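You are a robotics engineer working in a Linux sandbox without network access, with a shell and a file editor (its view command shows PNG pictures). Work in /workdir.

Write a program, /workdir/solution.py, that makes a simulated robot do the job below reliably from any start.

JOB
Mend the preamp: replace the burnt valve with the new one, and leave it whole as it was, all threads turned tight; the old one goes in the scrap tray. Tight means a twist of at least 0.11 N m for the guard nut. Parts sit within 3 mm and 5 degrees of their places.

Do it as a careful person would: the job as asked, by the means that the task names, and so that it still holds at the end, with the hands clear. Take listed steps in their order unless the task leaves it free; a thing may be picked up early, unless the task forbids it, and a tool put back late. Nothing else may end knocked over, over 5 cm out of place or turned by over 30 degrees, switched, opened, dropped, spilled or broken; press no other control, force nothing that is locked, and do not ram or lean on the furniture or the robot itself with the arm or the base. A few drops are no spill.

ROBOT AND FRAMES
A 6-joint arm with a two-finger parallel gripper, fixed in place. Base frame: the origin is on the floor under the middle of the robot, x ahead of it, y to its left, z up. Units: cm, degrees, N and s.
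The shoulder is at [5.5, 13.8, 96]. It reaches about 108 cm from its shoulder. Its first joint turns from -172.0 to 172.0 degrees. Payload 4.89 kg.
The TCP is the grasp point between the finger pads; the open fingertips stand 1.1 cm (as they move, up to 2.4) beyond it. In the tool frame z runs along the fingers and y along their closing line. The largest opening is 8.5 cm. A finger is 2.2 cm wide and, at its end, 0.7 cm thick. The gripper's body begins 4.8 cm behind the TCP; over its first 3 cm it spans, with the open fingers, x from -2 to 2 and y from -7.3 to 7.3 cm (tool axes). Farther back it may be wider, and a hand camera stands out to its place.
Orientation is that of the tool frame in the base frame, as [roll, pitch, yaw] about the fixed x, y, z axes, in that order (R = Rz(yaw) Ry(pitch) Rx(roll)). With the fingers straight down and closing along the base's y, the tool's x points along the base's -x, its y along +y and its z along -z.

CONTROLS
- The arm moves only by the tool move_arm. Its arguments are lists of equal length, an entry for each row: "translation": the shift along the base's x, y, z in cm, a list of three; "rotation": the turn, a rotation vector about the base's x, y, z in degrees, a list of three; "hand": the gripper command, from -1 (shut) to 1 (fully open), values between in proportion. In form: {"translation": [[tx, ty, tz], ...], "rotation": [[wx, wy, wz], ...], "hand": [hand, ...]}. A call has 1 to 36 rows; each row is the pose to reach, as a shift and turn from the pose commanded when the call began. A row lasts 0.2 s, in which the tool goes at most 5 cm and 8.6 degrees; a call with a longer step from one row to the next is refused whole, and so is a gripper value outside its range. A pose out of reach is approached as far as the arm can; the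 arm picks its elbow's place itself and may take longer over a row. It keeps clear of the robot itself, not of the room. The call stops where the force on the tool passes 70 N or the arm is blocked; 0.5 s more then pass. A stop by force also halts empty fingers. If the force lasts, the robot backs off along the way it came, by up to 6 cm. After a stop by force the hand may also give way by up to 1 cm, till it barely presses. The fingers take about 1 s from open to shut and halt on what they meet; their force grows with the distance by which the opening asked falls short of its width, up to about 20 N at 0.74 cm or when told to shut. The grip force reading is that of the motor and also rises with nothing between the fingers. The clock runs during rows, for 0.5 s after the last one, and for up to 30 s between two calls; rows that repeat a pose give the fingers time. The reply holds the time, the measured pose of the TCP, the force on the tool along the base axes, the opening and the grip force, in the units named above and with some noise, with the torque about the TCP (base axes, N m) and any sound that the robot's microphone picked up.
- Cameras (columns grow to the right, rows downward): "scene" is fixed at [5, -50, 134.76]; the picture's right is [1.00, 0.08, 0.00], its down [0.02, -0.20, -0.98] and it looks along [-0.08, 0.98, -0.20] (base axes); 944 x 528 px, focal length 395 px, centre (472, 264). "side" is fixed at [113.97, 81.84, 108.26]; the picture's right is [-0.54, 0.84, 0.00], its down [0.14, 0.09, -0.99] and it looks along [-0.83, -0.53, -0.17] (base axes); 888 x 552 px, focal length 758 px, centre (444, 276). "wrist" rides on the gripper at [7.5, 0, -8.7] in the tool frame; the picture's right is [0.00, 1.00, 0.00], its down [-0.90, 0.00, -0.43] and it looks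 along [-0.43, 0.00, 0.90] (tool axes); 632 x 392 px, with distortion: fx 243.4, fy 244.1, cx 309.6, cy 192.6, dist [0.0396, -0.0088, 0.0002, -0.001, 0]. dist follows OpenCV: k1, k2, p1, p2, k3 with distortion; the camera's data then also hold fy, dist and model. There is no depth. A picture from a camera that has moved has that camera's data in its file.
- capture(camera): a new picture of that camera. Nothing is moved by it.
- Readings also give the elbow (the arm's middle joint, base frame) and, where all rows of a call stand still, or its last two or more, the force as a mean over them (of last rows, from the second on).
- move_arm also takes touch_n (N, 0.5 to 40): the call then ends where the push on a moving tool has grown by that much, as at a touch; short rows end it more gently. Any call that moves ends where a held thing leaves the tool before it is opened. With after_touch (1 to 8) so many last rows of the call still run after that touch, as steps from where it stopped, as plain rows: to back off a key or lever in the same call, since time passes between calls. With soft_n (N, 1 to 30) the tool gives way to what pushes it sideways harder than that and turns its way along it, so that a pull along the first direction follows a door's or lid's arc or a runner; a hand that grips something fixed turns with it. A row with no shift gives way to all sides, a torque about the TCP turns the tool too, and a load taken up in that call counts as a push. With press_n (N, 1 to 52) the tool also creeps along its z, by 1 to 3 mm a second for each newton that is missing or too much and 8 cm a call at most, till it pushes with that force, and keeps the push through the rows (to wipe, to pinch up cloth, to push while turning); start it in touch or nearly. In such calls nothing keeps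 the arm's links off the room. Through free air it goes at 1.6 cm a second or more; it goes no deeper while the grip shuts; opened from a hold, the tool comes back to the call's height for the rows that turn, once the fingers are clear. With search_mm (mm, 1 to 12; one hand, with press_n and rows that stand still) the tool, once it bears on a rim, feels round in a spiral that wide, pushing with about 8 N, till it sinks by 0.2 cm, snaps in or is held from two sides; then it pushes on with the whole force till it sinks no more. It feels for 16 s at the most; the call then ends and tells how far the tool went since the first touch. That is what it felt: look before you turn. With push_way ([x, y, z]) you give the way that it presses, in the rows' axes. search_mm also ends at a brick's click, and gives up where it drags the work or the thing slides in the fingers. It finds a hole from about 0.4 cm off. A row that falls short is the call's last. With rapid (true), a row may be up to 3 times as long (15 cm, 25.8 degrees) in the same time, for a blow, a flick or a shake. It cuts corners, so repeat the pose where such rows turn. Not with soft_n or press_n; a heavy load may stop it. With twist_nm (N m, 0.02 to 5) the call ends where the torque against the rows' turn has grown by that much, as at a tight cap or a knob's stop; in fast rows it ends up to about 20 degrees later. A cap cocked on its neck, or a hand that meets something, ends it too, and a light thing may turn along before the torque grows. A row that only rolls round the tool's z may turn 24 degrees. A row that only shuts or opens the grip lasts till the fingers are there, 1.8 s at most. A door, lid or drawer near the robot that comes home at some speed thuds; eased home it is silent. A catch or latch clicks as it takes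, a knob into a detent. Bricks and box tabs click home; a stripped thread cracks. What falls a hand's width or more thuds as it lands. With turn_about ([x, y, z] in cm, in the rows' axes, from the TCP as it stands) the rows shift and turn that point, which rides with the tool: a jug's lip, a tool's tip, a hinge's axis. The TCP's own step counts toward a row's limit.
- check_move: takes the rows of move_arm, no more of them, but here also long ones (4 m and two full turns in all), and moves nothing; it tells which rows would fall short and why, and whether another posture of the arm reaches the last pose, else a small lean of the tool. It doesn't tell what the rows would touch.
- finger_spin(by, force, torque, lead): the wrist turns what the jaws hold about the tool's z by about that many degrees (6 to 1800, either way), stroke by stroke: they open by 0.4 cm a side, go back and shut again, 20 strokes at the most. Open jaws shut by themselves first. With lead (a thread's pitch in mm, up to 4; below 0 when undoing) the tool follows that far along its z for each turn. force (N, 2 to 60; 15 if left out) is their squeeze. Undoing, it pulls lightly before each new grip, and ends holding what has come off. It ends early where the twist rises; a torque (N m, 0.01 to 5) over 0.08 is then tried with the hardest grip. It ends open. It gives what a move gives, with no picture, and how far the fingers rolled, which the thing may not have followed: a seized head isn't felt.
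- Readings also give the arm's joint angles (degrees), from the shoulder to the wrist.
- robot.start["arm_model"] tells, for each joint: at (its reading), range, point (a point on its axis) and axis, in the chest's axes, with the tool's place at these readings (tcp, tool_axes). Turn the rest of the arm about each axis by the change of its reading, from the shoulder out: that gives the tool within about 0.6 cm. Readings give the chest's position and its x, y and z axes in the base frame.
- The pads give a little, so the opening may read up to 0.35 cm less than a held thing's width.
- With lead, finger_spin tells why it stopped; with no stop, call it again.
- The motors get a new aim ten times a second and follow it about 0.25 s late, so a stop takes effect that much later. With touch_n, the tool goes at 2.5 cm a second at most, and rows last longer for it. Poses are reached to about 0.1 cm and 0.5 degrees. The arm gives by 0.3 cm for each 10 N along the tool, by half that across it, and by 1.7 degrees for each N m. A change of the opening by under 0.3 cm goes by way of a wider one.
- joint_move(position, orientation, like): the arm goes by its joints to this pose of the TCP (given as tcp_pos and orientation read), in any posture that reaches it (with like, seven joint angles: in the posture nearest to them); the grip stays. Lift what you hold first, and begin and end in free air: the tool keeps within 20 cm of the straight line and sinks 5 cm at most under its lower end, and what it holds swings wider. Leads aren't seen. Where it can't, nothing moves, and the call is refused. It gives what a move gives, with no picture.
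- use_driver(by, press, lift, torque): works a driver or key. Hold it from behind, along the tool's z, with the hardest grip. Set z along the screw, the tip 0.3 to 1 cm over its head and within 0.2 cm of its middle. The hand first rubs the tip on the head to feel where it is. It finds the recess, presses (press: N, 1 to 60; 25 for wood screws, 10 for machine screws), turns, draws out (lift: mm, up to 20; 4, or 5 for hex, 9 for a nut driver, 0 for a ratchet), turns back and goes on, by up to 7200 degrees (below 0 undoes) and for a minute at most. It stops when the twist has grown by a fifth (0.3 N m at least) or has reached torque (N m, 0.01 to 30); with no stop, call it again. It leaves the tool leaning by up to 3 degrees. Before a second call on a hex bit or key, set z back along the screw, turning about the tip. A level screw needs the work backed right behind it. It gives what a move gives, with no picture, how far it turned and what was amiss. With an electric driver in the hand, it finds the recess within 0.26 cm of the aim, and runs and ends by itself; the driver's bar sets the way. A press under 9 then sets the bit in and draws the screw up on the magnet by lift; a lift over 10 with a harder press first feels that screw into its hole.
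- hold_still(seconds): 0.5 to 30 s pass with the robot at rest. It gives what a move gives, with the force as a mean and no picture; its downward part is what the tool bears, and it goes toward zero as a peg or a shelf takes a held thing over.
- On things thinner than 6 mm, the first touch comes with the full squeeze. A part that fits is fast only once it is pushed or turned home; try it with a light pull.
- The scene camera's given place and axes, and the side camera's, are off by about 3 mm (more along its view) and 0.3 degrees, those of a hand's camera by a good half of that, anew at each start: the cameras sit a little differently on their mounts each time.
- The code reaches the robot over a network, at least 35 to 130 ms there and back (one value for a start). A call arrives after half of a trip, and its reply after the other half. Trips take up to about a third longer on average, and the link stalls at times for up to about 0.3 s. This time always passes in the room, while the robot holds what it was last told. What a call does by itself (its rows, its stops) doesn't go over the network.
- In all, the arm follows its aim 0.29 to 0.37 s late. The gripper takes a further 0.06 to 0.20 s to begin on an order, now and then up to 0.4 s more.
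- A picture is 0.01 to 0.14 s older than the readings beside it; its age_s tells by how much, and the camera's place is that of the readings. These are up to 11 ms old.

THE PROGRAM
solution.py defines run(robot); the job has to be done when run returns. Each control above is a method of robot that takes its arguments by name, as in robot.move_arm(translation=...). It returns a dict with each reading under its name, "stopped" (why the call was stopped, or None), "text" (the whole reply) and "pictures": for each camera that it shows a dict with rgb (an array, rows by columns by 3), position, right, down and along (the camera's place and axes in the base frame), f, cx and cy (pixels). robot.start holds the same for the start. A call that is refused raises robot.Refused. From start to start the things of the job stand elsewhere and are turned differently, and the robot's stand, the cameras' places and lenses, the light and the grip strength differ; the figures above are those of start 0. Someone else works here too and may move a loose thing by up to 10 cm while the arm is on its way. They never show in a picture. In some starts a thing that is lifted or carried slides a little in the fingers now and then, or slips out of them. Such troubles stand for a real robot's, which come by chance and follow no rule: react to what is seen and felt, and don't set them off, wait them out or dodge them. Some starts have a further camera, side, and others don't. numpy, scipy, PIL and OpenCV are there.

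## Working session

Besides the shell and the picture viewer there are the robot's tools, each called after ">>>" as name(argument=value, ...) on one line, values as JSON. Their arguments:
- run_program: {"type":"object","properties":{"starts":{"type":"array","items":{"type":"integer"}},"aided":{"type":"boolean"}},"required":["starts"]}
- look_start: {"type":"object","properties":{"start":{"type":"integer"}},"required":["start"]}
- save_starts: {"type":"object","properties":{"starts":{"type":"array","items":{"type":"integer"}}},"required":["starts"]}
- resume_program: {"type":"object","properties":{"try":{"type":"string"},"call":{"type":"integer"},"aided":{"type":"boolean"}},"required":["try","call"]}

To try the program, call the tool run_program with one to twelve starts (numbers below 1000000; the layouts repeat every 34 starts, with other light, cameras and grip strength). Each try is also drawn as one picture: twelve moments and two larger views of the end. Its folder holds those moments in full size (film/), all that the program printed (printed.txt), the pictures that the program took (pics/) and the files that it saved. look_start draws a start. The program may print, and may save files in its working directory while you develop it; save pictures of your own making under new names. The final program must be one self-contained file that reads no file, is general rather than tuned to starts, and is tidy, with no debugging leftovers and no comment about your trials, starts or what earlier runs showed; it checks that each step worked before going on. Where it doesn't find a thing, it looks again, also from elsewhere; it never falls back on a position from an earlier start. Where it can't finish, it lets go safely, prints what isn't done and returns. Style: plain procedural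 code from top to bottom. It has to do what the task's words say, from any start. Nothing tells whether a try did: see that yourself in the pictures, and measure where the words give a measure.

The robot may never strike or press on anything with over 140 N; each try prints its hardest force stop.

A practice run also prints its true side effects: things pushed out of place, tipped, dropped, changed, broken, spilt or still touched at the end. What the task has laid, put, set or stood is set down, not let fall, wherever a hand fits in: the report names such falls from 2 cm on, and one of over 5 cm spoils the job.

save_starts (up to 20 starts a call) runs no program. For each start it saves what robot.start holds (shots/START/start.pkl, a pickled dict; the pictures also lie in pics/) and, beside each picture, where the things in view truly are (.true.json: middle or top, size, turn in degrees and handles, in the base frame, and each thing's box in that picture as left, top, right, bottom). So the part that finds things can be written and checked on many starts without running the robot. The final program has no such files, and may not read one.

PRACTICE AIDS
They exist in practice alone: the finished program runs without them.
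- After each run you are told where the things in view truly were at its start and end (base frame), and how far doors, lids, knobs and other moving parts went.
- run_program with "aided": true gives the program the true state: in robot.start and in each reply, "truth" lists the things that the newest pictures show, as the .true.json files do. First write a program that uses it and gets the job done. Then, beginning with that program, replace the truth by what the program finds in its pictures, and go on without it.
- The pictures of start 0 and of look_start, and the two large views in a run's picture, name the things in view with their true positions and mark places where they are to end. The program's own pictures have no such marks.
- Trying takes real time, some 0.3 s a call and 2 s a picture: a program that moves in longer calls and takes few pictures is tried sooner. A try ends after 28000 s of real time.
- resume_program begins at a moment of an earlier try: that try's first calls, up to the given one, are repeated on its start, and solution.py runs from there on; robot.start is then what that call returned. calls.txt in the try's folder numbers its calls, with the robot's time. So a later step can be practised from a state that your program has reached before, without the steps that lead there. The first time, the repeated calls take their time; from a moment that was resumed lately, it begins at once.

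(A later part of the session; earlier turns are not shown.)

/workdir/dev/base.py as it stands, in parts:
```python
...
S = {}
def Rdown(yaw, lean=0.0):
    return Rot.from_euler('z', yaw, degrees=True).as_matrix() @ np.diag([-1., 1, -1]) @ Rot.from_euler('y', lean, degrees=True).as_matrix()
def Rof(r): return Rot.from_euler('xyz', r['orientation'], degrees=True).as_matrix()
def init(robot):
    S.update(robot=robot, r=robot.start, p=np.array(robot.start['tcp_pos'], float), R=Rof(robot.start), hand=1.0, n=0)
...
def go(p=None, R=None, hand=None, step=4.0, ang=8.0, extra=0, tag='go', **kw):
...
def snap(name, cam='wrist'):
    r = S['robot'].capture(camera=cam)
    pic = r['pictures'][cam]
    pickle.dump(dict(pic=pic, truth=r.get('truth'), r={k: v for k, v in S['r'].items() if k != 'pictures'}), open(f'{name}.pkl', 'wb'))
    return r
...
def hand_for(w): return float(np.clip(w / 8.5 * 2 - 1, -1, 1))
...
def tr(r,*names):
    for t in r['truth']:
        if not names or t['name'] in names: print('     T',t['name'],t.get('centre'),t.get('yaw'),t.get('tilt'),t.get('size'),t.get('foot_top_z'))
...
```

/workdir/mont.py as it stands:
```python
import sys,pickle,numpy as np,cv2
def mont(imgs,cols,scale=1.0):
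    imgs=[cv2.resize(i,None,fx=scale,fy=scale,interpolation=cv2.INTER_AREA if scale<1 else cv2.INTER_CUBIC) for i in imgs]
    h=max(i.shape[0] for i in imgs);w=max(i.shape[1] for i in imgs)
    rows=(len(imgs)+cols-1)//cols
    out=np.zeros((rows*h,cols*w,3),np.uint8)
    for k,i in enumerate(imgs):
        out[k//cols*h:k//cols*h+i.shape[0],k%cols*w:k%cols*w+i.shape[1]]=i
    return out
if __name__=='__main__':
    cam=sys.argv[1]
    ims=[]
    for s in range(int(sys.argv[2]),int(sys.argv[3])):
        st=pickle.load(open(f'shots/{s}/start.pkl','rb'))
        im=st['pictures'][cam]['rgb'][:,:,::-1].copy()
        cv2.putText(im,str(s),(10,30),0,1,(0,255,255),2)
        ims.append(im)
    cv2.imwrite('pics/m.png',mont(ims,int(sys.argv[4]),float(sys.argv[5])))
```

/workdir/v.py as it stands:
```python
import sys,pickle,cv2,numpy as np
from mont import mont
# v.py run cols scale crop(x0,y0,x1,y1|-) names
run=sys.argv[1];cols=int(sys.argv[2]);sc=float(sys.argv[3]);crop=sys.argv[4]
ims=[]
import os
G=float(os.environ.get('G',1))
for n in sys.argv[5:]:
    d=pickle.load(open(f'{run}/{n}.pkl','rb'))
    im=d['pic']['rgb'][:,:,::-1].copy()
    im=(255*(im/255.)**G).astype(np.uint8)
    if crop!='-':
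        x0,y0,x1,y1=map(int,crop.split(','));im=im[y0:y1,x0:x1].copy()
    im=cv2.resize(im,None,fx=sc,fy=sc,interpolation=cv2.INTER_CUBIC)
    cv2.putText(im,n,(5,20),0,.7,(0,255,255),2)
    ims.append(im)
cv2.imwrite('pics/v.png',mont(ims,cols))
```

>>> resume_program(try="runs/007_start0", call=110, aided=true)

```text
start 0: the program ran to its end; ended at 620 s after 37 calls; force stops 0; side effects: none; picture: runs/008_start0/film.png
truly, at the start (base frame, cm): valve preamp middle [60.1, 46.7, 81.6], turned -79.0 degrees; valve shield middle [61.2, 43.4, 82.8], turned -79.0 degrees; valve guard middle [61.2, 43.4, 83.2], turned -79.0 degrees; new valve middle [71.9, 39.1, 79.2], turned -59.0 degrees; guard nut middle [60.5, 46.9, 87.1], turned -79.0 degrees; guard nut middle [61.9, 39.8, 87.1], turned -79.0 degrees; scrap top [42.7, 60.4, 76.4], turned -56.0 degrees; valve holder middle [73.8, 40.3, 76.6], turned -59.0 degrees
truly, at the end (base frame, cm): valve preamp middle [60.1, 46.7, 81.6], turned -79.0 degrees; valve shield middle [75.9, 27.0, 78.9], turned -79.0 degrees; valve guard middle [88.0, 26.1, 79.3], turned -79.0 degrees; new valve middle [71.9, 39.1, 79.2], turned -59.0 degrees; guard nut middle [83.2, 19.0, 76.6], turned -82.0 degrees; guard nut middle [80.0, 22.0, 76.6], turned -82.0 degrees; burnt valve middle [42.8, 60.4, 79.0], turned -169.0 degrees; scrap top [42.7, 60.4, 76.4], turned -56.0 degrees; valve holder middle [73.8, 40.3, 76.6], turned -59.0 degrees; scrap tray middle [42.7, 60.4, 77.1], turned -56.0 degrees; tool drawer middle [66.8, 43.5, 62.3], slid to 0.0 (shut 0.0, open 32.0); pliers middle [63.5, 74.2, 76.8], turned -17.0 degrees; open pedal shell middle [84.5, 69.7, 77.8], turned -69.0 degrees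; pedal circuit board middle [96.5, 61.2, 77.0], turned -41.0 degrees
truly, parts that move: tool drawer slides from 0 (shut) to 320 (open) mm: 0 at the start, 0 to 0 on the way, 0 at the end
   settle [0.1  0.14 0.13] [ 0.02 -0.1   0.3 ]
   settle [0.02 0.03 0.01] [ 0.02  0.41 -0.2 ]
   settle [-0.09 -0.1   0.01] [ 0.02 -0.1  -0.2 ]
   settle [ 0.01  0.05 -0.09] [ 0.02 -0.1   0.3 ]
# grip t: 575.2 | p: [61.21, 43.35, 85.01] | o: [180.0, 0.0, -78.8] | force: [1.8, 0.8, 1.0] | mean force: [0.72, -0.08, 0.46] | torque: [0.03, -0.01, 0.02] | w: 2.07 | g: 19.6
# hold t: 576.8 | p: [61.21, 43.35, 85.01] | o: [180.0, 0.0, -78.8] | force: [0.1, 0.3, 0.0] | mean force: [0.96, 0.26, 0.42] | torque: [-0.01, -0.07, -0.01] | w: 2.07 | g: 19.6
# lift t: 578.7 | p: [61.22, 43.36, 85.01] | o: [179.9, 0.0, -78.8] | force: [0.9, -0.7, -5.5] | mean force: [0.84, -0.06, -5.17] | torque: [0.01, -0.01, 0.01] | w: 2.07 | g: 19.9
# lift t: 580.7 | p: [61.17, 43.35, 85.42] | o: [180.0, 0.0, -78.8] | force: [0.5, -0.6, -0.2] | mean force: [0.53, -0.03, 0.16] | torque: [0.04, -0.02, 0.01] | w: 2.07 | g: 19.6 | heard: pop
# lift t: 582.7 | p: [61.14, 43.36, 85.58] | o: [179.9, 0.0, -78.8] | force: [-0.3, 0.0, 0.2] | mean force: [-0.14, -0.11, -0.42] | torque: [0.01, -0.03, 0.01] | w: 2.07 | g: 19.5
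# lift t: 584.6 | p: [61.24, 43.36, 85.88] | o: [179.9, 0.0, -78.8] | force: [-0.7, -0.1, -0.1] | mean force: [0.19, 0.0, -0.05] | torque: [-0.01, -0.02, 0.03] | w: 2.07 | g: 19.7
# lift t: 586.6 | p: [61.21, 43.36, 86.19] | o: [179.9, 0.0, -78.8] | force: [-0.4, -0.4, 0.2] | mean force: [-0.11, 0.13, -0.18] | torque: [0.02, -0.03, 0.01] | w: 2.07 | g: 19.3
     T valve preamp [60.1, 46.7, 81.6] -79.0 0 [17.0, 8.8, 11.3] [76.0, 87.3]
     T burnt valve [61.2, 43.4, 83.9] -79.0 0 [2.1, 2.1, 5.2] [81.3, 86.5]
# up t: 591.1 | p: [61.11, 43.33, 95.11] | o: [179.9, 0.0, -78.8] | force: [0.1, -0.4, 0.1] | torque: [-0.02, 0.0, -0.01] | w: 2.07 | g: 19.4
     T valve preamp [60.1, 46.7, 81.6] -79.0 0 [17.0, 8.8, 11.3] [76.0, 87.3]
     T burnt valve [61.1, 43.4, 92.8] -79.0 0 [2.1, 2.1, 5.2] [90.2, 95.4]
# down t: 601.2 | p: [42.73, 60.4, 81.31] | o: [-179.9, 0.2, -168.8] | force: [0.7, 0.0, -0.2] | torque: [0.01, 0.01, -0.02] | w: 2.07 | g: 19.9 | stopped in row 11: TOUCH
     T burnt valve [42.8, 60.4, 79.0] -169.0 0 [2.1, 2.1, 5.2] [76.4, 81.6]
```

```bash
cd /workdir; R=$(ls -d runs/* | tail -1); head -c 900 $R/printed.txt; G=0.7 python3 v.py $R 3 2.6 190,70,430,270 d3 d4 d9 d5 d6 d8
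```

```text
   settle [0.1  0.14 0.13] [ 0.02 -0.1   0.3 ]
   settle [0.02 0.03 0.01] [ 0.02  0.41 -0.2 ]
   settle [-0.09 -0.1   0.01] [ 0.02 -0.1  -0.2 ]
   settle [ 0.01  0.05 -0.09] [ 0.02 -0.1   0.3 ]
# grip t: 575.2 | p: [61.21, 43.35, 85.01] | o: [180.0, 0.0, -78.8] | force: [1.8, 0.8, 1.0] | mean force: [0.72, -0.08, 0.46] | torque: [0.03, -0.01, 0.02] | w: 2.07 | g: 19.6
# hold t: 576.8 | p: [61.21, 43.35, 85.01] | o: [180.0, 0.0, -78.8] | force: [0.1, 0.3, 0.0] | mean force: [0.96, 0.26, 0.42] | torque: [-0.01, -0.07, -0.01] | w: 2.07 | g: 19.6
# lift t: 578.7 | p: [61.22, 43.36, 85.01] | o: [179.9, 0.0, -78.8] | force: [0.9, -0.7, -5.5] | mean force: [0.84, -0.06, -5.17] | torque: [0.01, -0.01, 0.01] | w: 2.07 | g: 19.9
# lift t: 580.7 | p: [61.17, 43.35, 85.42] | o: [180.0, 0.0, -78.8] | force: [0.5, -0.6, -0.2] | mean force: [0.53, -0.03, 0.16] | torque: [0.04, -0.02, 0.01] | w: 2.07 | 
```

View /workdir/pics/v.png

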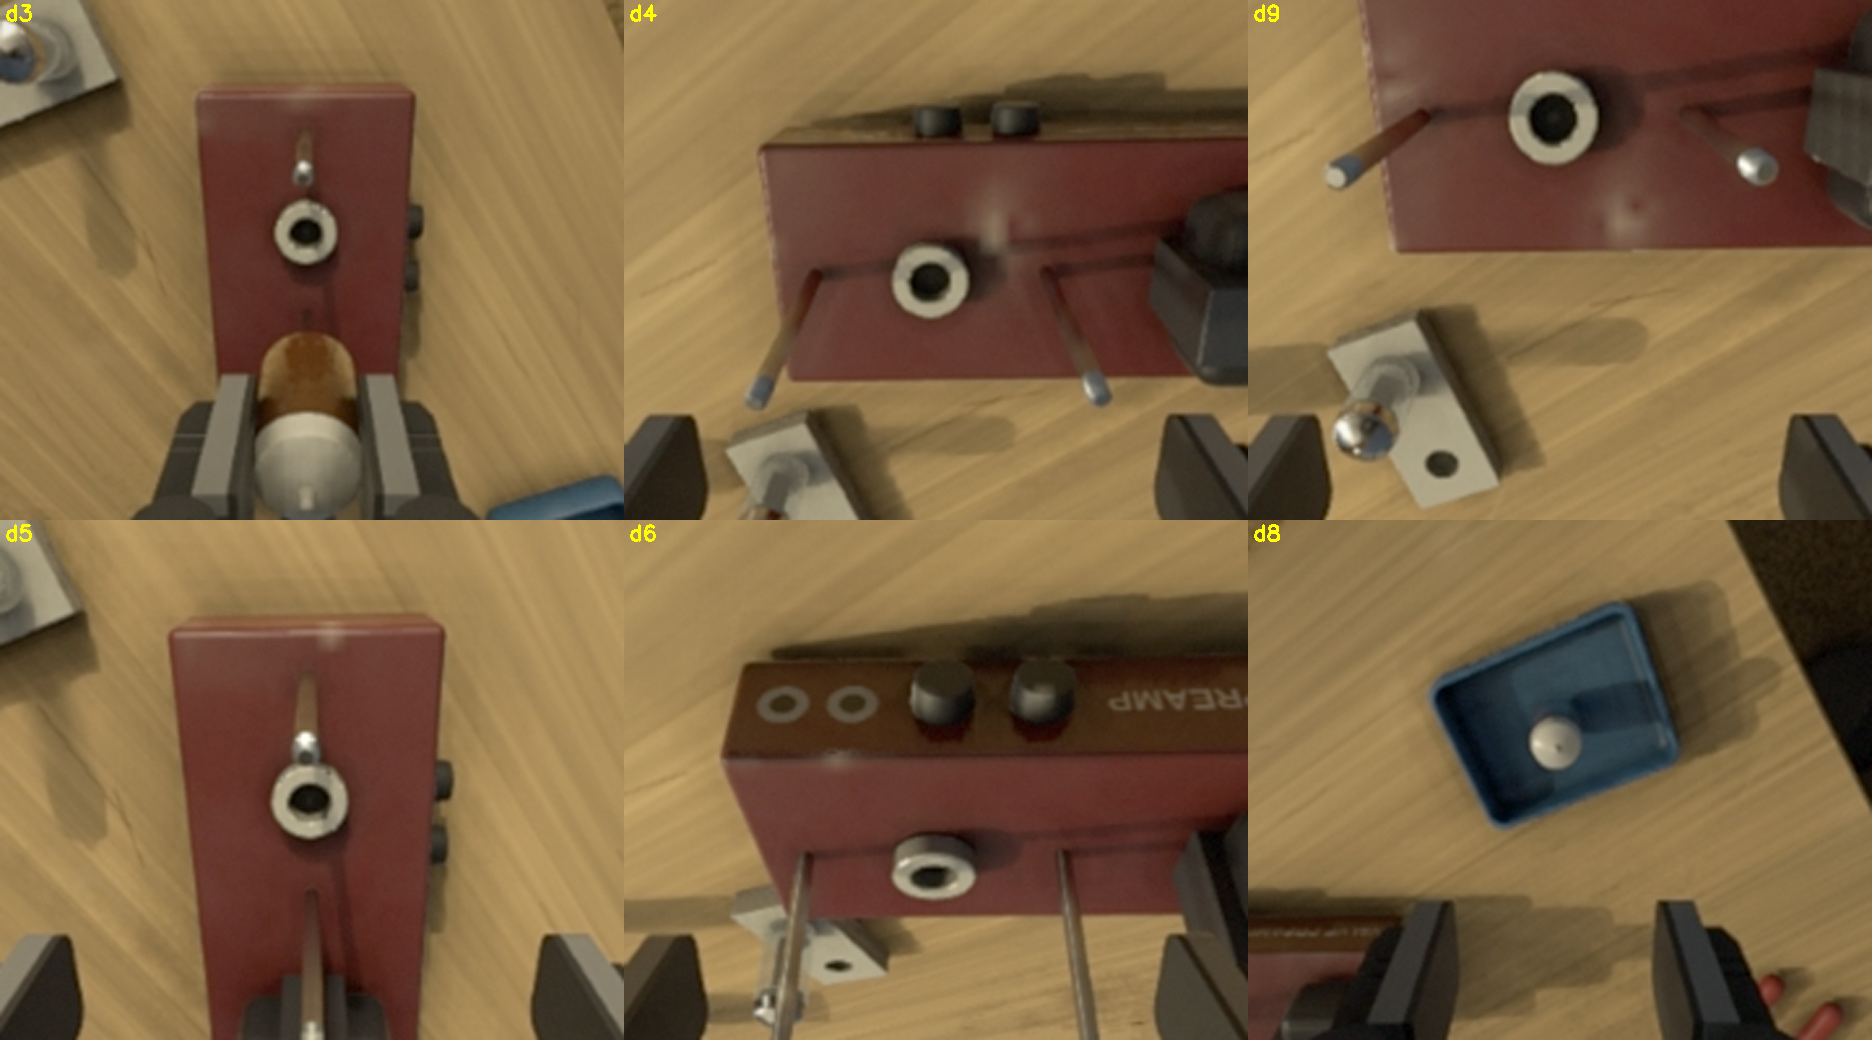

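```bash
cd /workdir; cat >> dev/base.py <<'E'
def settle(p,R=None,tol=0.04,n=6):
    R=S['R'] if R is None else R
    p=np.array(p,float)
    r=go(p,R,extra=2)
    for k in range(n):
        e=p-np.array(r['tcp_pos']); w=Rot.from_matrix(R@Rof(r).T).as_rotvec(degrees=True)
        if np.linalg.norm(e[:2])<tol and abs(e[2])<.15 and np.linalg.norm(w)<.45: break
        r=go(S['p']+.7*e,Rot.from_rotvec(.5*w,degrees=True).as_matrix()@S['R'],extra=1)
    print('   settle',k,e.round(2),w.round(2))
    return r
def show(tag, r):
    if tag=='go' and not r['stopped'] and 'heard' not in r: return
    ex={k:v for k,v in r.items() if k not in ('text','truth','pictures','tcp_pos','orientation','force','torque','elbow','joint angles','chest position','chest axes','t','stopped','mean force','opening','grasp_force') and not k.startswith('joints')}
    st=(r['stopped'] or '').replace('the force on the tool changed by as much as was asked; the commanded pose now lies on the row\'s line, as far along as the tool got','TOUCH')
    print('#',tag,r['t'],r['tcp_pos'],r['orientation'],'F',r.get('mean force',r['force']),'T',r['torque'],'w',r['opening'],r['grasp_force'],st,ex or '')
E
cat > dev/e7.py <<'E'
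def run(robot):
    init(robot); S['hand']=1
    yaw=11
    go([71.9,39.1,95],Rdown(yaw+110),hand=hand_for(4)); go([71.9,39.1,86]); snap('d0')
    settle([71.9,39.1,81.5])
    go(hand=-1,extra=2,tag='grip')
    for k in range(3):
        r=go(S['p']+[0,0,.3],step=.1,tag='lift',touch_n=12,extra=3); 
    go([71.9,39.1,95]); q=snap('d1'); tr(q,'new valve')
    go([61.2,43.37,95],Rdown(yaw+90)); settle([61.2,43.37,86.5]); q=snap('d2'); tr(q,'new valve')
    for k in range(8):
        r=go(S['p']+[0,0,-.25],step=.1,tag='ins',extra=3); 
        if r['mean force'][2]>12: break
    q=snap('d3'); tr(q,'new valve')
    go(hand=hand_for(4),extra=1); go(S['p']+[0,0,10]); q=snap('d4'); tr(q,'new valve')
    go([75.9,27,96]); go([75.9,27,86],hand=hand_for(5)); snap('d5'); settle([75.9,27,81.8]);  go(hand=-1,extra=2,tag='grip')
    go([75.9,27,97]); q=snap('d6'); tr(q,'valve shield')
    go([61.2,43.37,97]); settle([61.2,43.37,92]); go(S['p']+[0,0,-4.5],step=.25,touch_n=3,tag='dn')
    for k in range(10):
        r=go(S['p']+[0,0,-.25],step=.1,tag='ins',extra=3); 
        if r['mean force'][2]>12: break
    q=snap('d7'); tr(q,'valve shield')
    go(hand=hand_for(5),extra=1); go(S['p']+[0,0,10]); q=snap('d8'); tr(q,'valve shield','new valve')
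E
cat dev/base.py dev/e7.py > solution.py; tail -1 runs/008_start0/calls.txt
```

```text
147 620.0 s move_arm
```

>>> resume_program(try="runs/008_start0", call=147, aided=true)

```text
start 0: the program ran to its end; ended at 710 s after 61 calls; force stops 0; side effects: none; picture: runs/009_start0/film.png
truly, at the start (base frame, cm): valve preamp middle [60.1, 46.7, 81.6], turned -79.0 degrees; valve shield middle [61.2, 43.4, 82.8], turned -79.0 degrees; valve guard middle [61.2, 43.4, 83.2], turned -79.0 degrees; new valve middle [71.9, 39.1, 79.2], turned -59.0 degrees; guard nut middle [60.5, 46.9, 87.1], turned -79.0 degrees; guard nut middle [61.9, 39.8, 87.1], turned -79.0 degrees; scrap top [42.7, 60.4, 76.4], turned -56.0 degrees; valve holder middle [73.8, 40.3, 76.6], turned -59.0 degrees
truly, at the end (base frame, cm): valve preamp middle [60.1, 46.7, 81.6], turned -79.0 degrees; valve shield middle [61.2, 43.3, 82.8], turned -79.0 degrees; valve guard middle [88.0, 26.1, 79.3], turned -79.0 degrees; new valve middle [61.2, 43.4, 82.8], turned -80.0 degrees; guard nut middle [83.2, 19.0, 76.6], turned -82.0 degrees; guard nut middle [80.0, 22.0, 76.6], turned -82.0 degrees; burnt valve middle [42.8, 60.4, 79.0], turned -169.0 degrees; scrap top [42.7, 60.4, 76.4], turned -56.0 degrees; valve holder middle [73.8, 40.3, 76.6], turned -59.0 degrees; scrap tray middle [42.7, 60.4, 77.1], turned -56.0 degrees; tool drawer middle [66.8, 43.5, 62.3], slid to 0.0 (shut 0.0, open 32.0); pliers middle [63.5, 74.2, 76.8], turned -17.0 degrees; open pedal shell middle [84.5, 69.7, 77.8], turned -69.0 degrees; pedal circuit board middle [96.5, 61.2, 77.0], turned -41.0 degrees
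truly, parts that move: tool drawer slides from 0 (shut) to 320 (open) mm: 0 at the start, 0 to 0 on the way, 0 at the end
, 95.4]
   settle 5 [ 0.05  0.01 -0.02] [-0.27 -0.16 -0.4 ]
     T new valve [61.2, 43.4, 84.2] -78.0 0 [2.1, 2.1, 5.2] [81.6, 86.8]
# ins 653.3 [61.25, 43.27, 86.31] [179.9, 0.0, -78.9] F [0.08, -0.07, -0.33] T [0.01, 0.02, 0.01] w 2.05 20.0  
# ins 655.2 [61.23, 43.29, 86.05] [179.9, 0.0, -78.9] F [0.0, -0.27, -0.01] T [0.02, 0.03, 0.0] w 2.05 19.8  
# ins 657.2 [61.26, 43.34, 85.77] [179.9, 0.0, -78.9] F [0.2, -0.08, -0.21] T [0.0, -0.01, -0.03] w 2.05 19.4  
# ins 659.1 [61.28, 43.37, 85.53] [179.8, 0.1, -78.9] F [-0.27, 0.45, 0.54] T [0.03, 0.03, -0.03] w 2.05 19.9  
# ins 661.1 [61.25, 43.38, 85.25] [179.9, 0.0, -78.9] F [-0.09, 0.22, 0.04] T [-0.01, 0.04, 0.0] w 2.05 19.7  
# ins 663.1 [61.26, 43.38, 85.13] [179.9, 0.0, -78.9] F [0.02, -0.03, 1.91] T [0.04, 0.01, -0.03] w 2.05 20.0  
# ins 665.0 [61.2, 43.37, 85.03] [179.9, 0.2, -78.9] F [-3.77, 1.46, 5.21] T [0.06, 0.04, -0.04] w 2.05 19.9  {'heard': 'snap'}
# ins 667.0 [61.21, 43.37, 85.03] [179.9, 0.2, -78.9] F [-5.14, 0.95, 11.25] T [0.04, 0.06, -0.04] w 2.05 19.4  
     T new valve [61.2, 43.4, 82.7] -78.0 0 [2.1, 2.1, 5.2] [80.1, 85.3]
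     T new valve [61.2, 43.4, 82.7] -78.0 0 [2.1, 2.1, 5.2] [80.1, 85.3]
   settle 0 [-0.01 -0.01 -0.09] [ 0.15  0.03 -0.3 ]
# grip 677.5 [75.91, 27.01, 81.91] [179.9, 0.2, -78.9] F [-0.1, -0.12, 0.37] T [-0.01, -0.03, 0.01] w 2.89 19.9  
     T valve shield [75.9, 27.0, 94.0] -79.0 0 [2.9, 2.9, 5.8] [91.1, 96.9]
   settle 5 [0.05 0.04 0.01] [0.15 0.03 0.2 ]
# dn 694.0 [61.21, 43.44, 87.45] [179.9, 0.5, -79.1] F [-1.2, -0.8, -0.7] T [-0.02, -0.02, -0.05] w 2.89 19.6  
# ins 695.9 [61.3, 43.45, 87.25] [179.9, 0.5, -79.1] F [0.09, -0.08, -0.13] T [0.03, 0.0, 0.0] w 2.89 19.4  
# ins 697.9 [61.19, 43.44, 87.03] [179.9, 0.5, -79.1] F [-0.24, 0.1, 0.14] T [0.01, 0.0, 0.0] w 2.89 20.6  
# ins 699.8 [61.21, 43.43, 86.77] [179.9, 0.5, -79.1] F [-0.08, -0.07, -0.16] T [-0.02, -0.05, -0.02] w 2.89 20.1  
# ins 701.8 [61.28, 43.48, 86.62] [-180.0, 0.4, -79.0] F [0.36, -0.16, 2.61] T [-0.03, -0.04, -0.01] w 2.89 19.9  
# ins 703.8 [61.29, 43.51, 86.61] [179.9, 0.4, -79.1] F [-0.8, 0.03, 8.83] T [-0.08, 0.08, 0.02] w 2.89 19.6  
# ins 705.7 [61.3, 43.52, 86.59] [179.9, 0.6, -79.1] F [-1.14, 1.71, 12.41] T [0.01, 0.13, 0.01] w 2.89 20.1  {'heard': 'pop'}
     T valve shield [61.3, 43.5, 83.6] -79.0 1 [2.9, 2.9, 5.8] [80.7, 86.5]
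     T valve shield [61.2, 43.3, 82.8] -79.0 0 [2.9, 2.9, 5.8] [79.9, 85.7]
     T new valve [61.2, 43.4, 82.8] -80.0 0 [2.1, 2.1, 5.2] [80.2, 85.4]
```

```bash
cd /workdir; R=$(ls -d runs/* | tail -1); head -n 18 $R/printed.txt; G=0.7 python3 v.py $R 3 2.2 190,110,430,310 d0 d1 d2 d4 d5 d6
```

```text
   settle 4 [-0.01 -0.03 -0.03] [-0.26 -0.15 -0.1 ]
# grip 633.2 [71.91, 39.13, 81.54] [-179.9, 0.3, -59.4] F [0.29, 0.16, 0.22] T [0.02, -0.02, -0.01] w 2.05 19.9  
# lift 635.1 [71.88, 39.1, 81.83] [180.0, 0.3, -59.4] F [-0.06, -0.09, 0.06] T [-0.02, 0.01, 0.02] w 2.05 19.5  
# lift 637.1 [71.99, 39.13, 82.12] [180.0, 0.3, -59.4] F [-0.17, -0.06, 0.1] T [0.0, 0.03, 0.04] w 2.05 19.8  
# lift 639.1 [71.89, 39.11, 82.38] [180.0, 0.3, -59.4] F [-0.03, 0.09, -0.25] T [-0.01, -0.04, 0.01] w 2.05 19.4  
     T new valve [71.8, 39.2, 92.8] -59.0 0 [2.1, 2.1, 5.2] [90.2, 95.4]
   settle 5 [ 0.05  0.01 -0.02] [-0.27 -0.16 -0.4 ]
     T new valve [61.2, 43.4, 84.2] -78.0 0 [2.1, 2.1, 5.2] [81.6, 86.8]
# ins 653.3 [61.25, 43.27, 86.31] [179.9, 0.0, -78.9] F [0.08, -0.07, -0.33] T [0.01, 0.02, 0.01] w 2.05 20.0  
# ins 655.2 [61.23, 43.29, 86.05] [179.9, 0.0, -78.9] F [0.0, -0.27, -0.01] T [0.02, 0.03, 0.0] w 2.05 19.8  
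# ins 657.2 [61.26, 43.34, 85.77] [179.9, 0.0, -78.9] F [0.2, -0.08, -0.21] T [0.0, -0.01, -0.03] w 2.05 19.4  
# ins 659.1 [61.28, 43.37, 85.53] [179.8, 0.1, -78.9] F [-0.27, 0.45, 0.54] T [0.03, 0.03, -0.03] w 2.05 19.9  
# ins 661.1 [61.25, 43.38, 85.25] [179.9, 0.0, -78.9] F [-0.09, 0.22, 0.04] T [-0.01, 0.04, 0.0] w 2.05 19.7  
# ins 663.1 [61.26, 43.38, 85.13] [179.9, 0.0, -78.9] F [0.02, -0.03, 1.91] T [0.04, 0.01, -0.03] w 2.05 20.0  
# ins 665.0 [61.2, 43.37, 85.03] [179.9, 0.2, -78.9] F [-3.77, 1.46, 5.21] T [0.06, 0.04, -0.04] w 2.05 19.9  {'heard': 'snap'}
# ins 667.0 [61.21, 43.37, 85.03] [179.9, 0.2, -78.9] F [-5.14, 0.95, 11.25] T [0.04, 0.06, -0.04] w 2.05 19.4  
     T new valve [61.2, 43.4, 82.7] -78.0 0 [2.1, 2.1, 5.2] [80.1, 85.3]
     T new valve [61.2, 43.4, 82.7] -78.0 0 [2.1, 2.1, 5.2] [80.1, 85.3]
```

View /workdir/pics/v.png

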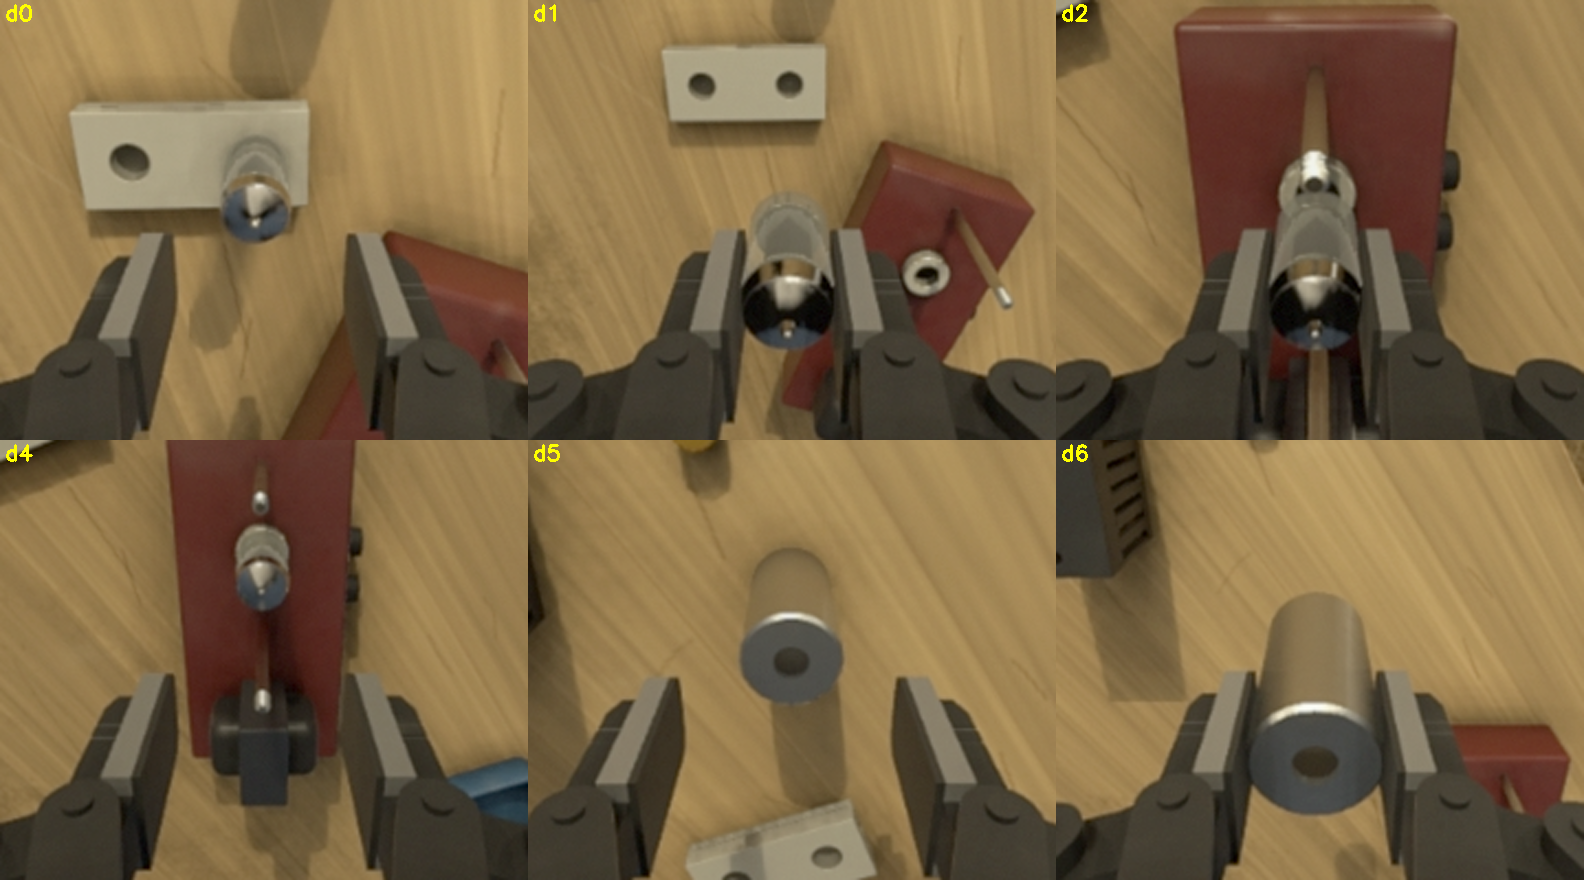

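```bash
cd /workdir; cat > dev/e8.py <<'E'
def run(robot):
    init(robot)
    go([70,35,100],Rdown(100),extra=3)
    def rep(tag):
        r=S['r']; e=np.array(r['tcp_pos'])-S['p']; w=Rot.from_matrix(Rof(r)@S['R'].T).as_rotvec(degrees=True)
        print(tag,S['p'].round(2),e.round(2),w.round(1),r['joint angles'])
    for k in range(3): go(extra=2); rep('still')
    for k in range(8): go(S['p']+[.03,0,0],extra=1); rep('x')
    for k in range(5): go(S['p']+[-.03,0,0],extra=1); rep('-x')
    for k in range(8): go(S['p']+[0,0,-.25],step=.1,extra=1); rep('z')
    for k in range(4): go(S['p']+[0,0,-1],step=.1,extra=1); rep('zz')
    for k in range(4): go(S['p']+[0,0,-1],step=1,extra=3); rep('zf')
    for k in range(3): S['r']=robot.hold_still(seconds=2); rep('hold')
E
cat dev/base.py dev/e8.py > solution.py
```

```text
(no output)
```

>>> run_program(starts=[0], aided=true)

```text
start 0: the program ran to its end; ended at 62 s after 36 calls; force stops 0; side effects: none; picture: runs/010_start0/film.png
truly, at the start (base frame, cm): valve preamp middle [60.1, 46.7, 81.6], turned -79.0 degrees; valve shield middle [61.2, 43.4, 82.8], turned -79.0 degrees; valve guard middle [61.2, 43.4, 83.2], turned -79.0 degrees; new valve middle [71.9, 39.1, 79.2], turned -59.0 degrees; guard nut middle [60.5, 46.9, 87.1], turned -79.0 degrees; guard nut middle [61.9, 39.8, 87.1], turned -79.0 degrees; scrap top [42.7, 60.4, 76.4], turned -56.0 degrees; valve holder middle [73.8, 40.3, 76.6], turned -59.0 degrees
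truly, at the end (base frame, cm): valve preamp middle [60.1, 46.7, 81.6], turned -79.0 degrees; valve shield middle [61.2, 43.4, 82.8], turned -79.0 degrees; valve guard middle [61.2, 43.4, 83.2], turned -79.0 degrees; new valve middle [71.9, 39.1, 79.2], turned -59.0 degrees; guard nut middle [60.5, 46.9, 87.1], turned -79.0 degrees; guard nut middle [61.9, 39.8, 87.1], turned -79.0 degrees; scrap top [42.7, 60.4, 76.4], turned -56.0 degrees; valve holder middle [73.8, 40.3, 76.6], turned -59.0 degrees; tool drawer middle [66.8, 43.5, 62.3], slid to 0.0 (shut 0.0, open 32.0); scrap tray middle [42.7, 60.4, 77.1], turned -56.0 degrees; pedal circuit board middle [96.5, 61.2, 77.0], turned -41.0 degrees; open pedal shell middle [84.5, 69.7, 77.8], turned -69.0 degrees; pliers middle [63.5, 74.2, 76.8], turned -17.0 degrees
truly, parts that move: tool drawer slides from 0 (shut) to 320 (open) mm: 0 at the start, 0 to 0 on the way, 0 at the end
[ 70.21  35.   100.  ] [-0.04 -0.04 -0.02] [ 0.2  0.1 -0.3] [17.9, 33.3, 0.0, 67.4, 100.6, 89.8, -81.8]
-x [ 70.18  35.   100.  ] [-0.01  0.03 -0.02] [ 0.2  0.1 -0.3] [18.0, 33.4, 0.0, 67.3, 100.6, 89.8, -81.7]
-x [ 70.15  35.   100.  ] [ 0.02  0.03 -0.02] [ 0.2  0.1 -0.3] [18.0, 33.4, 0.0, 67.3, 100.6, 89.8, -81.7]
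-x [ 70.12  35.   100.  ] [ 0.05  0.03 -0.02] [ 0.2  0.1 -0.3] [18.0, 33.4, 0.0, 67.3, 100.6, 89.8, -81.7]
-x [ 70.09  35.   100.  ] [ 0.08  0.03 -0.02] [ 0.2  0.1 -0.3] [18.0, 33.4, 0.0, 67.3, 100.6, 89.8, -81.7]
z [70.09 35.   99.75] [ 0.08  0.06 -0.04] [ 0.2  0.1 -0.3] [18.0, 33.4, 0.0, 67.6, 101.0, 89.8, -81.7]
z [70.09 35.   99.5 ] [ 0.    0.1  -0.05] [ 0.2  0.1 -0.3] [18.1, 33.5, 0.0, 68.0, 101.3, 89.8, -81.7]
z [70.09 35.   99.25] [-0.11  0.03  0.04] [ 0.2  0.1 -0.3] [18.0, 33.3, 0.0, 68.4, 101.7, 89.8, -81.7]
z [70.09 35.   99.  ] [-0.03  0.03  0.05] [ 0.2  0.1 -0.3] [18.0, 33.5, 0.0, 68.5, 101.9, 89.8, -81.7]
z [70.09 35.   98.75] [-0.14  0.05 -0.01] [ 0.2  0.1 -0.3] [18.0, 33.5, 0.0, 69.0, 102.4, 89.8, -81.7]
z [70.09 35.   98.5 ] [-0.12 -0.04 -0.04] [ 0.2  0.1 -0.3] [18.0, 33.5, 0.0, 69.4, 102.8, 89.8, -81.7]
z [70.09 35.   98.25] [-0.02 -0.02  0.01] [ 0.2  0.1 -0.3] [18.0, 33.7, 0.0, 69.3, 102.9, 89.8, -81.8]
z [70.09 35.   98.  ] [ 0.    0.   -0.01] [ 0.2  0.1 -0.3] [18.0, 33.8, 0.0, 69.6, 103.3, 89.8, -81.8]
zz [70.09 35.   97.  ] [-0.01  0.04 -0.07] [ 0.2  0.1 -0.3] [18.0, 34.2, 0.0, 70.5, 104.6, 89.8, -81.7]
zz [70.09 35.   96.  ] [-0.03 -0.01 -0.05] [ 0.2  0.2 -0.3] [18.0, 34.6, 0.0, 71.5, 105.9, 89.8, -81.7]
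zz [70.09 35.   95.  ] [0.04 0.03 0.05] [ 0.2  0.1 -0.3] [18.0, 35.1, 0.0, 72.1, 107.0, 89.8, -81.8]
zz [70.09 35.   94.  ] [0.02 0.06 0.  ] [ 0.2  0.1 -0.3] [18.0, 35.5, 0.0, 73.0, 108.3, 89.8, -81.7]
zf [70.09 35.   93.  ] [ 0.01 -0.03  0.01] [ 0.2  0.1 -0.3] [17.9, 35.9, 0.0, 73.8, 109.6, 89.8, -81.8]
zf [70.09 35.   92.  ] [-0.07 -0.05 -0.07] [ 0.2  0.1 -0.3] [18.0, 36.3, 0.0, 74.8, 111.0, 89.8, -81.8]
zf [70.09 35.   91.  ] [-0.07 -0.04 -0.04] [ 0.2  0.1 -0.3] [18.0, 36.8, 0.0, 75.5, 112.2, 89.8, -81.8]
zf [70.09 35.   90.  ] [-0.06 -0.04 -0.06] [ 0.2  0.1 -0.3] [18.0, 37.3, 0.0, 76.1, 113.4, 89.8, -81.8]
hold [70.09 35.   90.  ] [-0.06 -0.04 -0.06] [ 0.2  0.1 -0.3] [18.0, 37.3, 0.0, 76.1, 113.4, 89.8, -81.8]
hold [70.09 35.   90.  ] [-0.06 -0.04 -0.06] [ 0.2  0.1 -0.3] [18.0, 37.3, 0.0, 76.1, 113.4, 89.8, -81.8]
hold [70.09 35.   90.  ] [-0.06 -0.04 -0.06] [ 0.2  0.1 -0.3] [18.0, 37.3, 0.0, 76.1, 113.4, 89.8, -81.8]
```

```bash
cd /workdir; R=$(ls -d runs/* | tail -1); head -n 16 $R/printed.txt
```

```text
still [ 70.  35. 100.] [-0.09  0.1   0.05] [ 0.2  0.1 -0.3] [18.1, 33.1, 0.0, 67.7, 100.7, 89.8, -81.6]
still [ 70.  35. 100.] [-0.09  0.1   0.05] [ 0.2  0.1 -0.3] [18.1, 33.1, 0.0, 67.7, 100.7, 89.8, -81.6]
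still [ 70.  35. 100.] [-0.09  0.1   0.05] [ 0.2  0.1 -0.3] [18.1, 33.1, 0.0, 67.7, 100.7, 89.8, -81.6]
x [ 70.03  35.   100.  ] [-0.12  0.1   0.05] [ 0.2  0.1 -0.3] [18.1, 33.1, 0.0, 67.7, 100.7, 89.8, -81.6]
x [ 70.06  35.   100.  ] [-0.05  0.02  0.03] [ 0.2  0.1 -0.3] [18.0, 33.1, 0.0, 67.6, 100.6, 89.8, -81.7]
x [ 70.09  35.   100.  ] [ 0.01  0.03 -0.01] [ 0.2  0.1 -0.3] [18.0, 33.2, 0.0, 67.5, 100.7, 89.8, -81.7]
x [ 70.12  35.   100.  ] [-0.03  0.03 -0.02] [ 0.2  0.1 -0.3] [18.0, 33.2, 0.0, 67.5, 100.7, 89.8, -81.7]
x [ 70.15  35.   100.  ] [ 0.02  0.02 -0.02] [ 0.2  0.1 -0.3] [18.0, 33.4, 0.0, 67.3, 100.6, 89.8, -81.7]
x [ 70.18  35.   100.  ] [-0.01 -0.05 -0.02] [ 0.2  0.1 -0.3] [17.9, 33.3, 0.0, 67.4, 100.6, 89.7, -81.8]
x [ 70.21  35.   100.  ] [-0.04 -0.04 -0.03] [ 0.2  0.1 -0.3] [17.9, 33.3, 0.0, 67.4, 100.6, 89.8, -81.8]
x [ 70.24  35.   100.  ] [-0.07 -0.04 -0.02] [ 0.2  0.1 -0.3] [17.9, 33.3, 0.0, 67.4, 100.6, 89.8, -81.8]
-x [ 70.21  35.   100.  ] [-0.04 -0.04 -0.02] [ 0.2  0.1 -0.3] [17.9, 33.3, 0.0, 67.4, 100.6, 89.8, -81.8]
-x [ 70.18  35.   100.  ] [-0.01  0.03 -0.02] [ 0.2  0.1 -0.3] [18.0, 33.4, 0.0, 67.3, 100.6, 89.8, -81.7]
-x [ 70.15  35.   100.  ] [ 0.02  0.03 -0.02] [ 0.2  0.1 -0.3] [18.0, 33.4, 0.0, 67.3, 100.6, 89.8, -81.7]
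-x [ 70.12  35.   100.  ] [ 0.05  0.03 -0.02] [ 0.2  0.1 -0.3] [18.0, 33.4, 0.0, 67.3, 100.6, 89.8, -81.7]
-x [ 70.09  35.   100.  ] [ 0.08  0.03 -0.02] [ 0.2  0.1 -0.3] [18.0, 33.4, 0.0, 67.3, 100.6, 89.8, -81.7]
```

```bash
cd /workdir; cat > dev/e9.py <<'E'
def run(robot):
    init(robot); S['hand']=hand_for(5)
    yaw=11; c=np.array([61.2,43.37,0]); R=Rdown(101)
    settle(c+[0,0,85.8],R); go(hand=-1,extra=2,tag='grip')
    for k in range(4):
        r=go(S['p']+[0,0,-.15],step=.1,tag='ins',extra=3); 
        if r['mean force'][2]>12: break
    q=snap('d7'); tr(q,'valve shield','new valve')
    for k in range(7):
        r=go(S['p']+[0,0,.15],step=.1,tag='pull',extra=3); 
    go(c+[0,0,97],step=1); q=snap('d7'); tr(q,'valve shield','new valve')
    for dx,dy in [(0,0),(.1,0),(-.1,0),(0,.1),(0,-.1),(.17,0),(-.17,0),(0,.17),(0,-.17)]:
        settle(c+[dx,dy,86.8],R)
        r=go(S['p']+[0,0,-.7],step=.1,touch_n=1.5,tag=f'try {dx} {dy}')
        q=snap('d7'); tr(q,'valve shield')
        go(c+[dx,dy,86.8])
E
cat dev/base.py dev/e9.py > solution.py; tail -2 runs/009_start0/calls.txt
```

```text
207 709.6 s move_arm
208 709.7 s capture
```

>>> resume_program(try="runs/009_start0", call=207, aided=true)

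```text
start 0: the program ran to its end; ended at 795 s after 69 calls; force stops 0; side effects: pa shield is still touched; picture: runs/011_start0/film.png
truly, at the start (base frame, cm): valve preamp middle [60.1, 46.7, 81.6], turned -79.0 degrees; valve shield middle [61.2, 43.4, 82.8], turned -79.0 degrees; valve guard middle [61.2, 43.4, 83.2], turned -79.0 degrees; new valve middle [71.9, 39.1, 79.2], turned -59.0 degrees; guard nut middle [60.5, 46.9, 87.1], turned -79.0 degrees; guard nut middle [61.9, 39.8, 87.1], turned -79.0 degrees; scrap top [42.7, 60.4, 76.4], turned -56.0 degrees; valve holder middle [73.8, 40.3, 76.6], turned -59.0 degrees
truly, at the end (base frame, cm): valve preamp middle [60.1, 46.7, 81.6], turned -79.0 degrees; valve shield middle [61.2, 43.3, 83.9], turned -79.0 degrees; valve guard middle [88.0, 26.1, 79.3], turned -79.0 degrees; new valve middle [61.2, 43.4, 82.8], turned -79.0 degrees; guard nut middle [83.2, 19.0, 76.6], turned -82.0 degrees; guard nut middle [80.0, 22.0, 76.6], turned -82.0 degrees; burnt valve middle [42.8, 60.4, 79.0], turned -169.0 degrees; scrap top [42.7, 60.4, 76.4], turned -56.0 degrees; valve holder middle [73.8, 40.3, 76.6], turned -59.0 degrees; tool drawer middle [66.8, 43.5, 62.3], slid to 0.0 (shut 0.0, open 32.0); scrap tray middle [42.7, 60.4, 77.1], turned -56.0 degrees; pliers middle [63.5, 74.2, 76.8], turned -17.0 degrees; open pedal shell middle [84.5, 69.7, 77.8], turned -69.0 degrees; pedal circuit board middle [96.5, 61.2, 77.0], turned -41.0 degrees
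truly, parts that move: tool drawer slides from 0 (shut) to 320 (open) mm: 0 at the start, 0 to 0 on the way, 0 at the end
ommanded pose now lies on the row's line, as far along as the tool got"}
     T valve shield [61.1, 43.5, 83.6] -79.0 1 [2.9, 2.9, 5.8] [80.7, 86.5]
   settle 4 [0.   0.02 0.04] [-0.18 -0.14 -0.3 ]
# try 0 0.1 762.7 [61.2, 43.44, 86.52] [-180.0, 0.3, -78.7] F [0.5, -1.1, 0.2] T [0.0, -0.01, 0.0] w 2.88 19.9 stopped in row 5: TOUCH {'stopped in row 5': "the force on the tool changed by as much as was asked; the commanded pose now lies on the row's line, as far along as the tool got"}
     T valve shield [61.2, 43.6, 83.6] -79.0 0 [2.9, 2.9, 5.8] [80.7, 86.5]
   settle 1 [-0.02 -0.01 -0.05] [ 0.22 -0.06  0.2 ]
# try 0 -0.1 768.6 [61.22, 43.37, 86.07] [179.9, -0.2, -79.2] F [0.4, 0.1, 0.2] T [-0.03, -0.01, 0.01] w 2.88 20.1  
     T valve shield [61.2, 43.5, 83.1] -79.0 1 [2.9, 2.9, 5.8] [80.2, 86.1]
   settle 1 [-0.01 -0.01 -0.03] [-0.25  0.26  0.2 ]
# try 0.17 0 773.9 [61.28, 43.37, 86.52] [-179.6, 0.2, -79.2] F [0.7, -0.3, 0.4] T [-0.03, -0.03, -0.02] w 2.88 19.9 stopped in row 5: TOUCH {'stopped in row 5': "the force on the tool changed by as much as was asked; the commanded pose now lies on the row's line, as far along as the tool got"}
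     T valve shield [61.3, 43.5, 83.6] -79.0 0 [2.9, 2.9, 5.8] [80.7, 86.5]
   settle 3 [-0.03  0.    0.06] [-0.12  0.08 -0.1 ]
# try -0.17 0 781.5 [61.02, 43.28, 86.5] [-180.0, 0.2, -78.9] F [1.5, -0.3, 0.6] T [-0.03, -0.04, 0.02] w 2.88 19.8 stopped in row 6: TOUCH {'stopped in row 6': "the force on the tool changed by as much as was asked; the commanded pose now lies on the row's line, as far along as the tool got"}
     T valve shield [61.0, 43.4, 83.6] -79.0 0 [2.9, 2.9, 5.8] [80.7, 86.5]
   settle 2 [0.03 0.02 0.01] [ 0.22 -0.06 -0.1 ]
# try 0 0.17 788.1 [61.21, 43.62, 86.51] [179.8, -0.5, -78.9] F [0.1, -2.0, -0.3] T [-0.15, -0.02, -0.01] w 2.88 19.8 stopped in row 6: TOUCH {'stopped in row 6': "the force on the tool changed by as much as was asked; the commanded pose now lies on the row's line, as far along as the tool got"}
     T valve shield [61.2, 43.7, 83.6] -79.0 2 [2.9, 2.9, 5.8] [80.6, 86.5]
   settle 1 [-0.02 -0.02  0.03] [-0.27  0.35  0.  ]
# try 0 -0.17 793.4 [61.24, 43.16, 86.55] [-179.6, 0.2, -79.0] F [-0.3, 0.0, 0.5] T [0.02, -0.01, 0.0] w 2.88 19.6 stopped in row 6: TOUCH {'stopped in row 6': "the force on the tool changed by as much as was asked; the commanded pose now lies on the row's line, as far along as the tool got"}
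     T valve shield [61.2, 43.3, 83.6] -79.0 1 [2.9, 2.9, 5.8] [80.7, 86.6]
```

```bash
cd /workdir; R=$(ls -d runs/* | tail -1); head -n 24 $R/printed.txt
```

```text
   settle 2 [-0.03 -0.02 -0.01] [0.28 0.16 0.1 ]
# grip 715.0 [61.23, 43.39, 85.8] [-179.9, -0.3, -79.1] F [0.09, 0.19, 0.16] T [0.01, 0.0, -0.02] w 2.88 20.0  
# ins 716.7 [61.23, 43.33, 85.77] [-179.9, -0.3, -79.1] F [-0.24, -0.45, 1.91] T [0.02, 0.01, 0.01] w 2.88 19.1  
# ins 718.5 [61.24, 43.33, 85.77] [-179.9, -0.3, -79.1] F [-0.47, -0.56, 4.6] T [0.05, -0.04, 0.01] w 2.88 19.7  
# ins 720.2 [61.25, 43.33, 85.76] [-179.9, -0.2, -79.1] F [-1.22, -1.4, 8.51] T [0.07, 0.08, 0.04] w 2.88 19.8  
# ins 722.0 [61.26, 43.33, 85.75] [-179.9, -0.2, -79.1] F [-1.49, -1.99, 10.64] T [0.06, 0.13, 0.01] w 2.88 19.8  
     T valve shield [61.2, 43.4, 82.8] -79.0 1 [2.9, 2.9, 5.8] [79.9, 85.7]
     T new valve [61.2, 43.4, 82.7] -78.0 0 [2.1, 2.1, 5.2] [80.1, 85.3]
# pull 723.9 [61.28, 43.3, 85.73] [-179.9, -0.2, -79.1] F [-1.08, -1.14, 7.12] T [0.06, 0.08, 0.03] w 2.88 19.6  
# pull 725.7 [61.3, 43.28, 85.72] [179.9, -0.2, -79.1] F [-2.41, -0.84, 5.33] T [0.01, 0.12, 0.02] w 2.88 19.5  
# pull 727.5 [61.28, 43.28, 85.72] [-179.9, -0.3, -79.1] F [-0.71, -0.34, 2.87] T [0.02, 0.06, 0.04] w 2.88 19.8  
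# pull 729.2 [61.29, 43.29, 85.8] [-179.9, -0.3, -79.1] F [-0.02, 0.09, -0.14] T [-0.01, -0.04, 0.01] w 2.88 19.4  
# pull 731.0 [61.3, 43.29, 85.92] [-179.9, -0.3, -79.1] F [-0.05, 0.01, 0.19] T [0.0, 0.01, -0.01] w 2.88 19.5  
# pull 732.7 [61.28, 43.28, 85.99] [-179.9, -0.3, -79.1] F [-0.12, 0.08, -0.23] T [0.02, -0.01, 0.02] w 2.88 19.3  
# pull 734.5 [61.27, 43.31, 86.21] [-179.9, -0.3, -79.1] F [0.2, 0.13, -0.14] T [-0.04, -0.01, 0.01] w 2.88 19.5  
# go 737.5 [61.4, 43.5, 96.75] [-179.9, -0.3, -79.1] F [-0.6, -0.2, -0.5] T [0.0, -0.02, 0.02] w 2.88 19.5  {'heard': 'pop'}
     T valve shield [61.4, 43.6, 93.8] -79.0 0 [2.9, 2.9, 5.8] [90.9, 96.7]
     T new valve [61.2, 43.4, 82.7] -78.0 0 [2.1, 2.1, 5.2] [80.1, 85.3]
   settle 2 [0.01 0.03 0.03] [ 0.04 -0.2  -0.3 ]
# try 0 0 744.1 [61.31, 43.34, 86.19] [179.8, 0.0, -78.7] F [-0.1, 0.3, -0.3] T [-0.03, 0.0, -0.01] w 2.88 19.8  
     T valve shield [61.3, 43.5, 83.3] -79.0 1 [2.9, 2.9, 5.8] [80.4, 86.2]
   settle 0 [0.   0.03 0.03] [ 0.04 -0.2   0.2 ]
# try 0.1 0 748.5 [61.31, 43.37, 86.51] [179.8, 0.0, -79.2] F [0.0, -0.9, 0.7] T [0.01, 0.03, 0.0] w 2.88 19.8 stopped in row 7: TOUCH {'stopped in row 7': "the force on the tool changed by as much as was asked; the commanded pose now lies on the row's line, as far along as the tool got"}
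     T valve shield [61.3, 43.5, 83.6] -79.0 1 [2.9, 2.9, 5.8] [80.7, 86.5]
```

```bash
cd /workdir; sed -i "s/and not k.startswith('joints')}/and not k.startswith(('joints','stopped'))}/" dev/base.py; cat >> dev/base.py <<'E'
_snap=snap
def snap(name,cam='wrist'):
    r=_snap(name,cam)
    if 'heard' in r: print('capture heard',r['heard'])
    return r
E
cat > dev/e10.py <<'E'
def run(robot):
    init(robot); S['hand']=hand_for(5)
    yaw=11; c=np.array([61.2,43.37,0]); R=Rdown(101)
    go(c+[0,0,92],R,hand=hand_for(4.5))
    settle(c+[0,0,85.8],R); go(hand=-1,extra=2,tag='grip')
    for k in range(7):
        r=go(S['p']+[0,0,.15],step=.1,tag='pull',extra=3); 
    go(c+[0,0,92],step=.25); go(c+[0,0,97]); 
    go([76,27,96]); go([76,27,83]); go([76,27,80],touch_n=3,step=.2); go(hand=hand_for(4),extra=1); go([76,27,97])
    go(c+[0,0,97]);go(c+[0,0,90]); settle(c+[0,0,85.0],R); go(hand=-1,extra=2,tag='grip valve')
    for k in range(6):
        r=go(S['p']+[0,0,.08],step=.1,tag='pull',extra=3); 
E
cat dev/base.py dev/e10.py > solution.py
```

```text
(no output)
```

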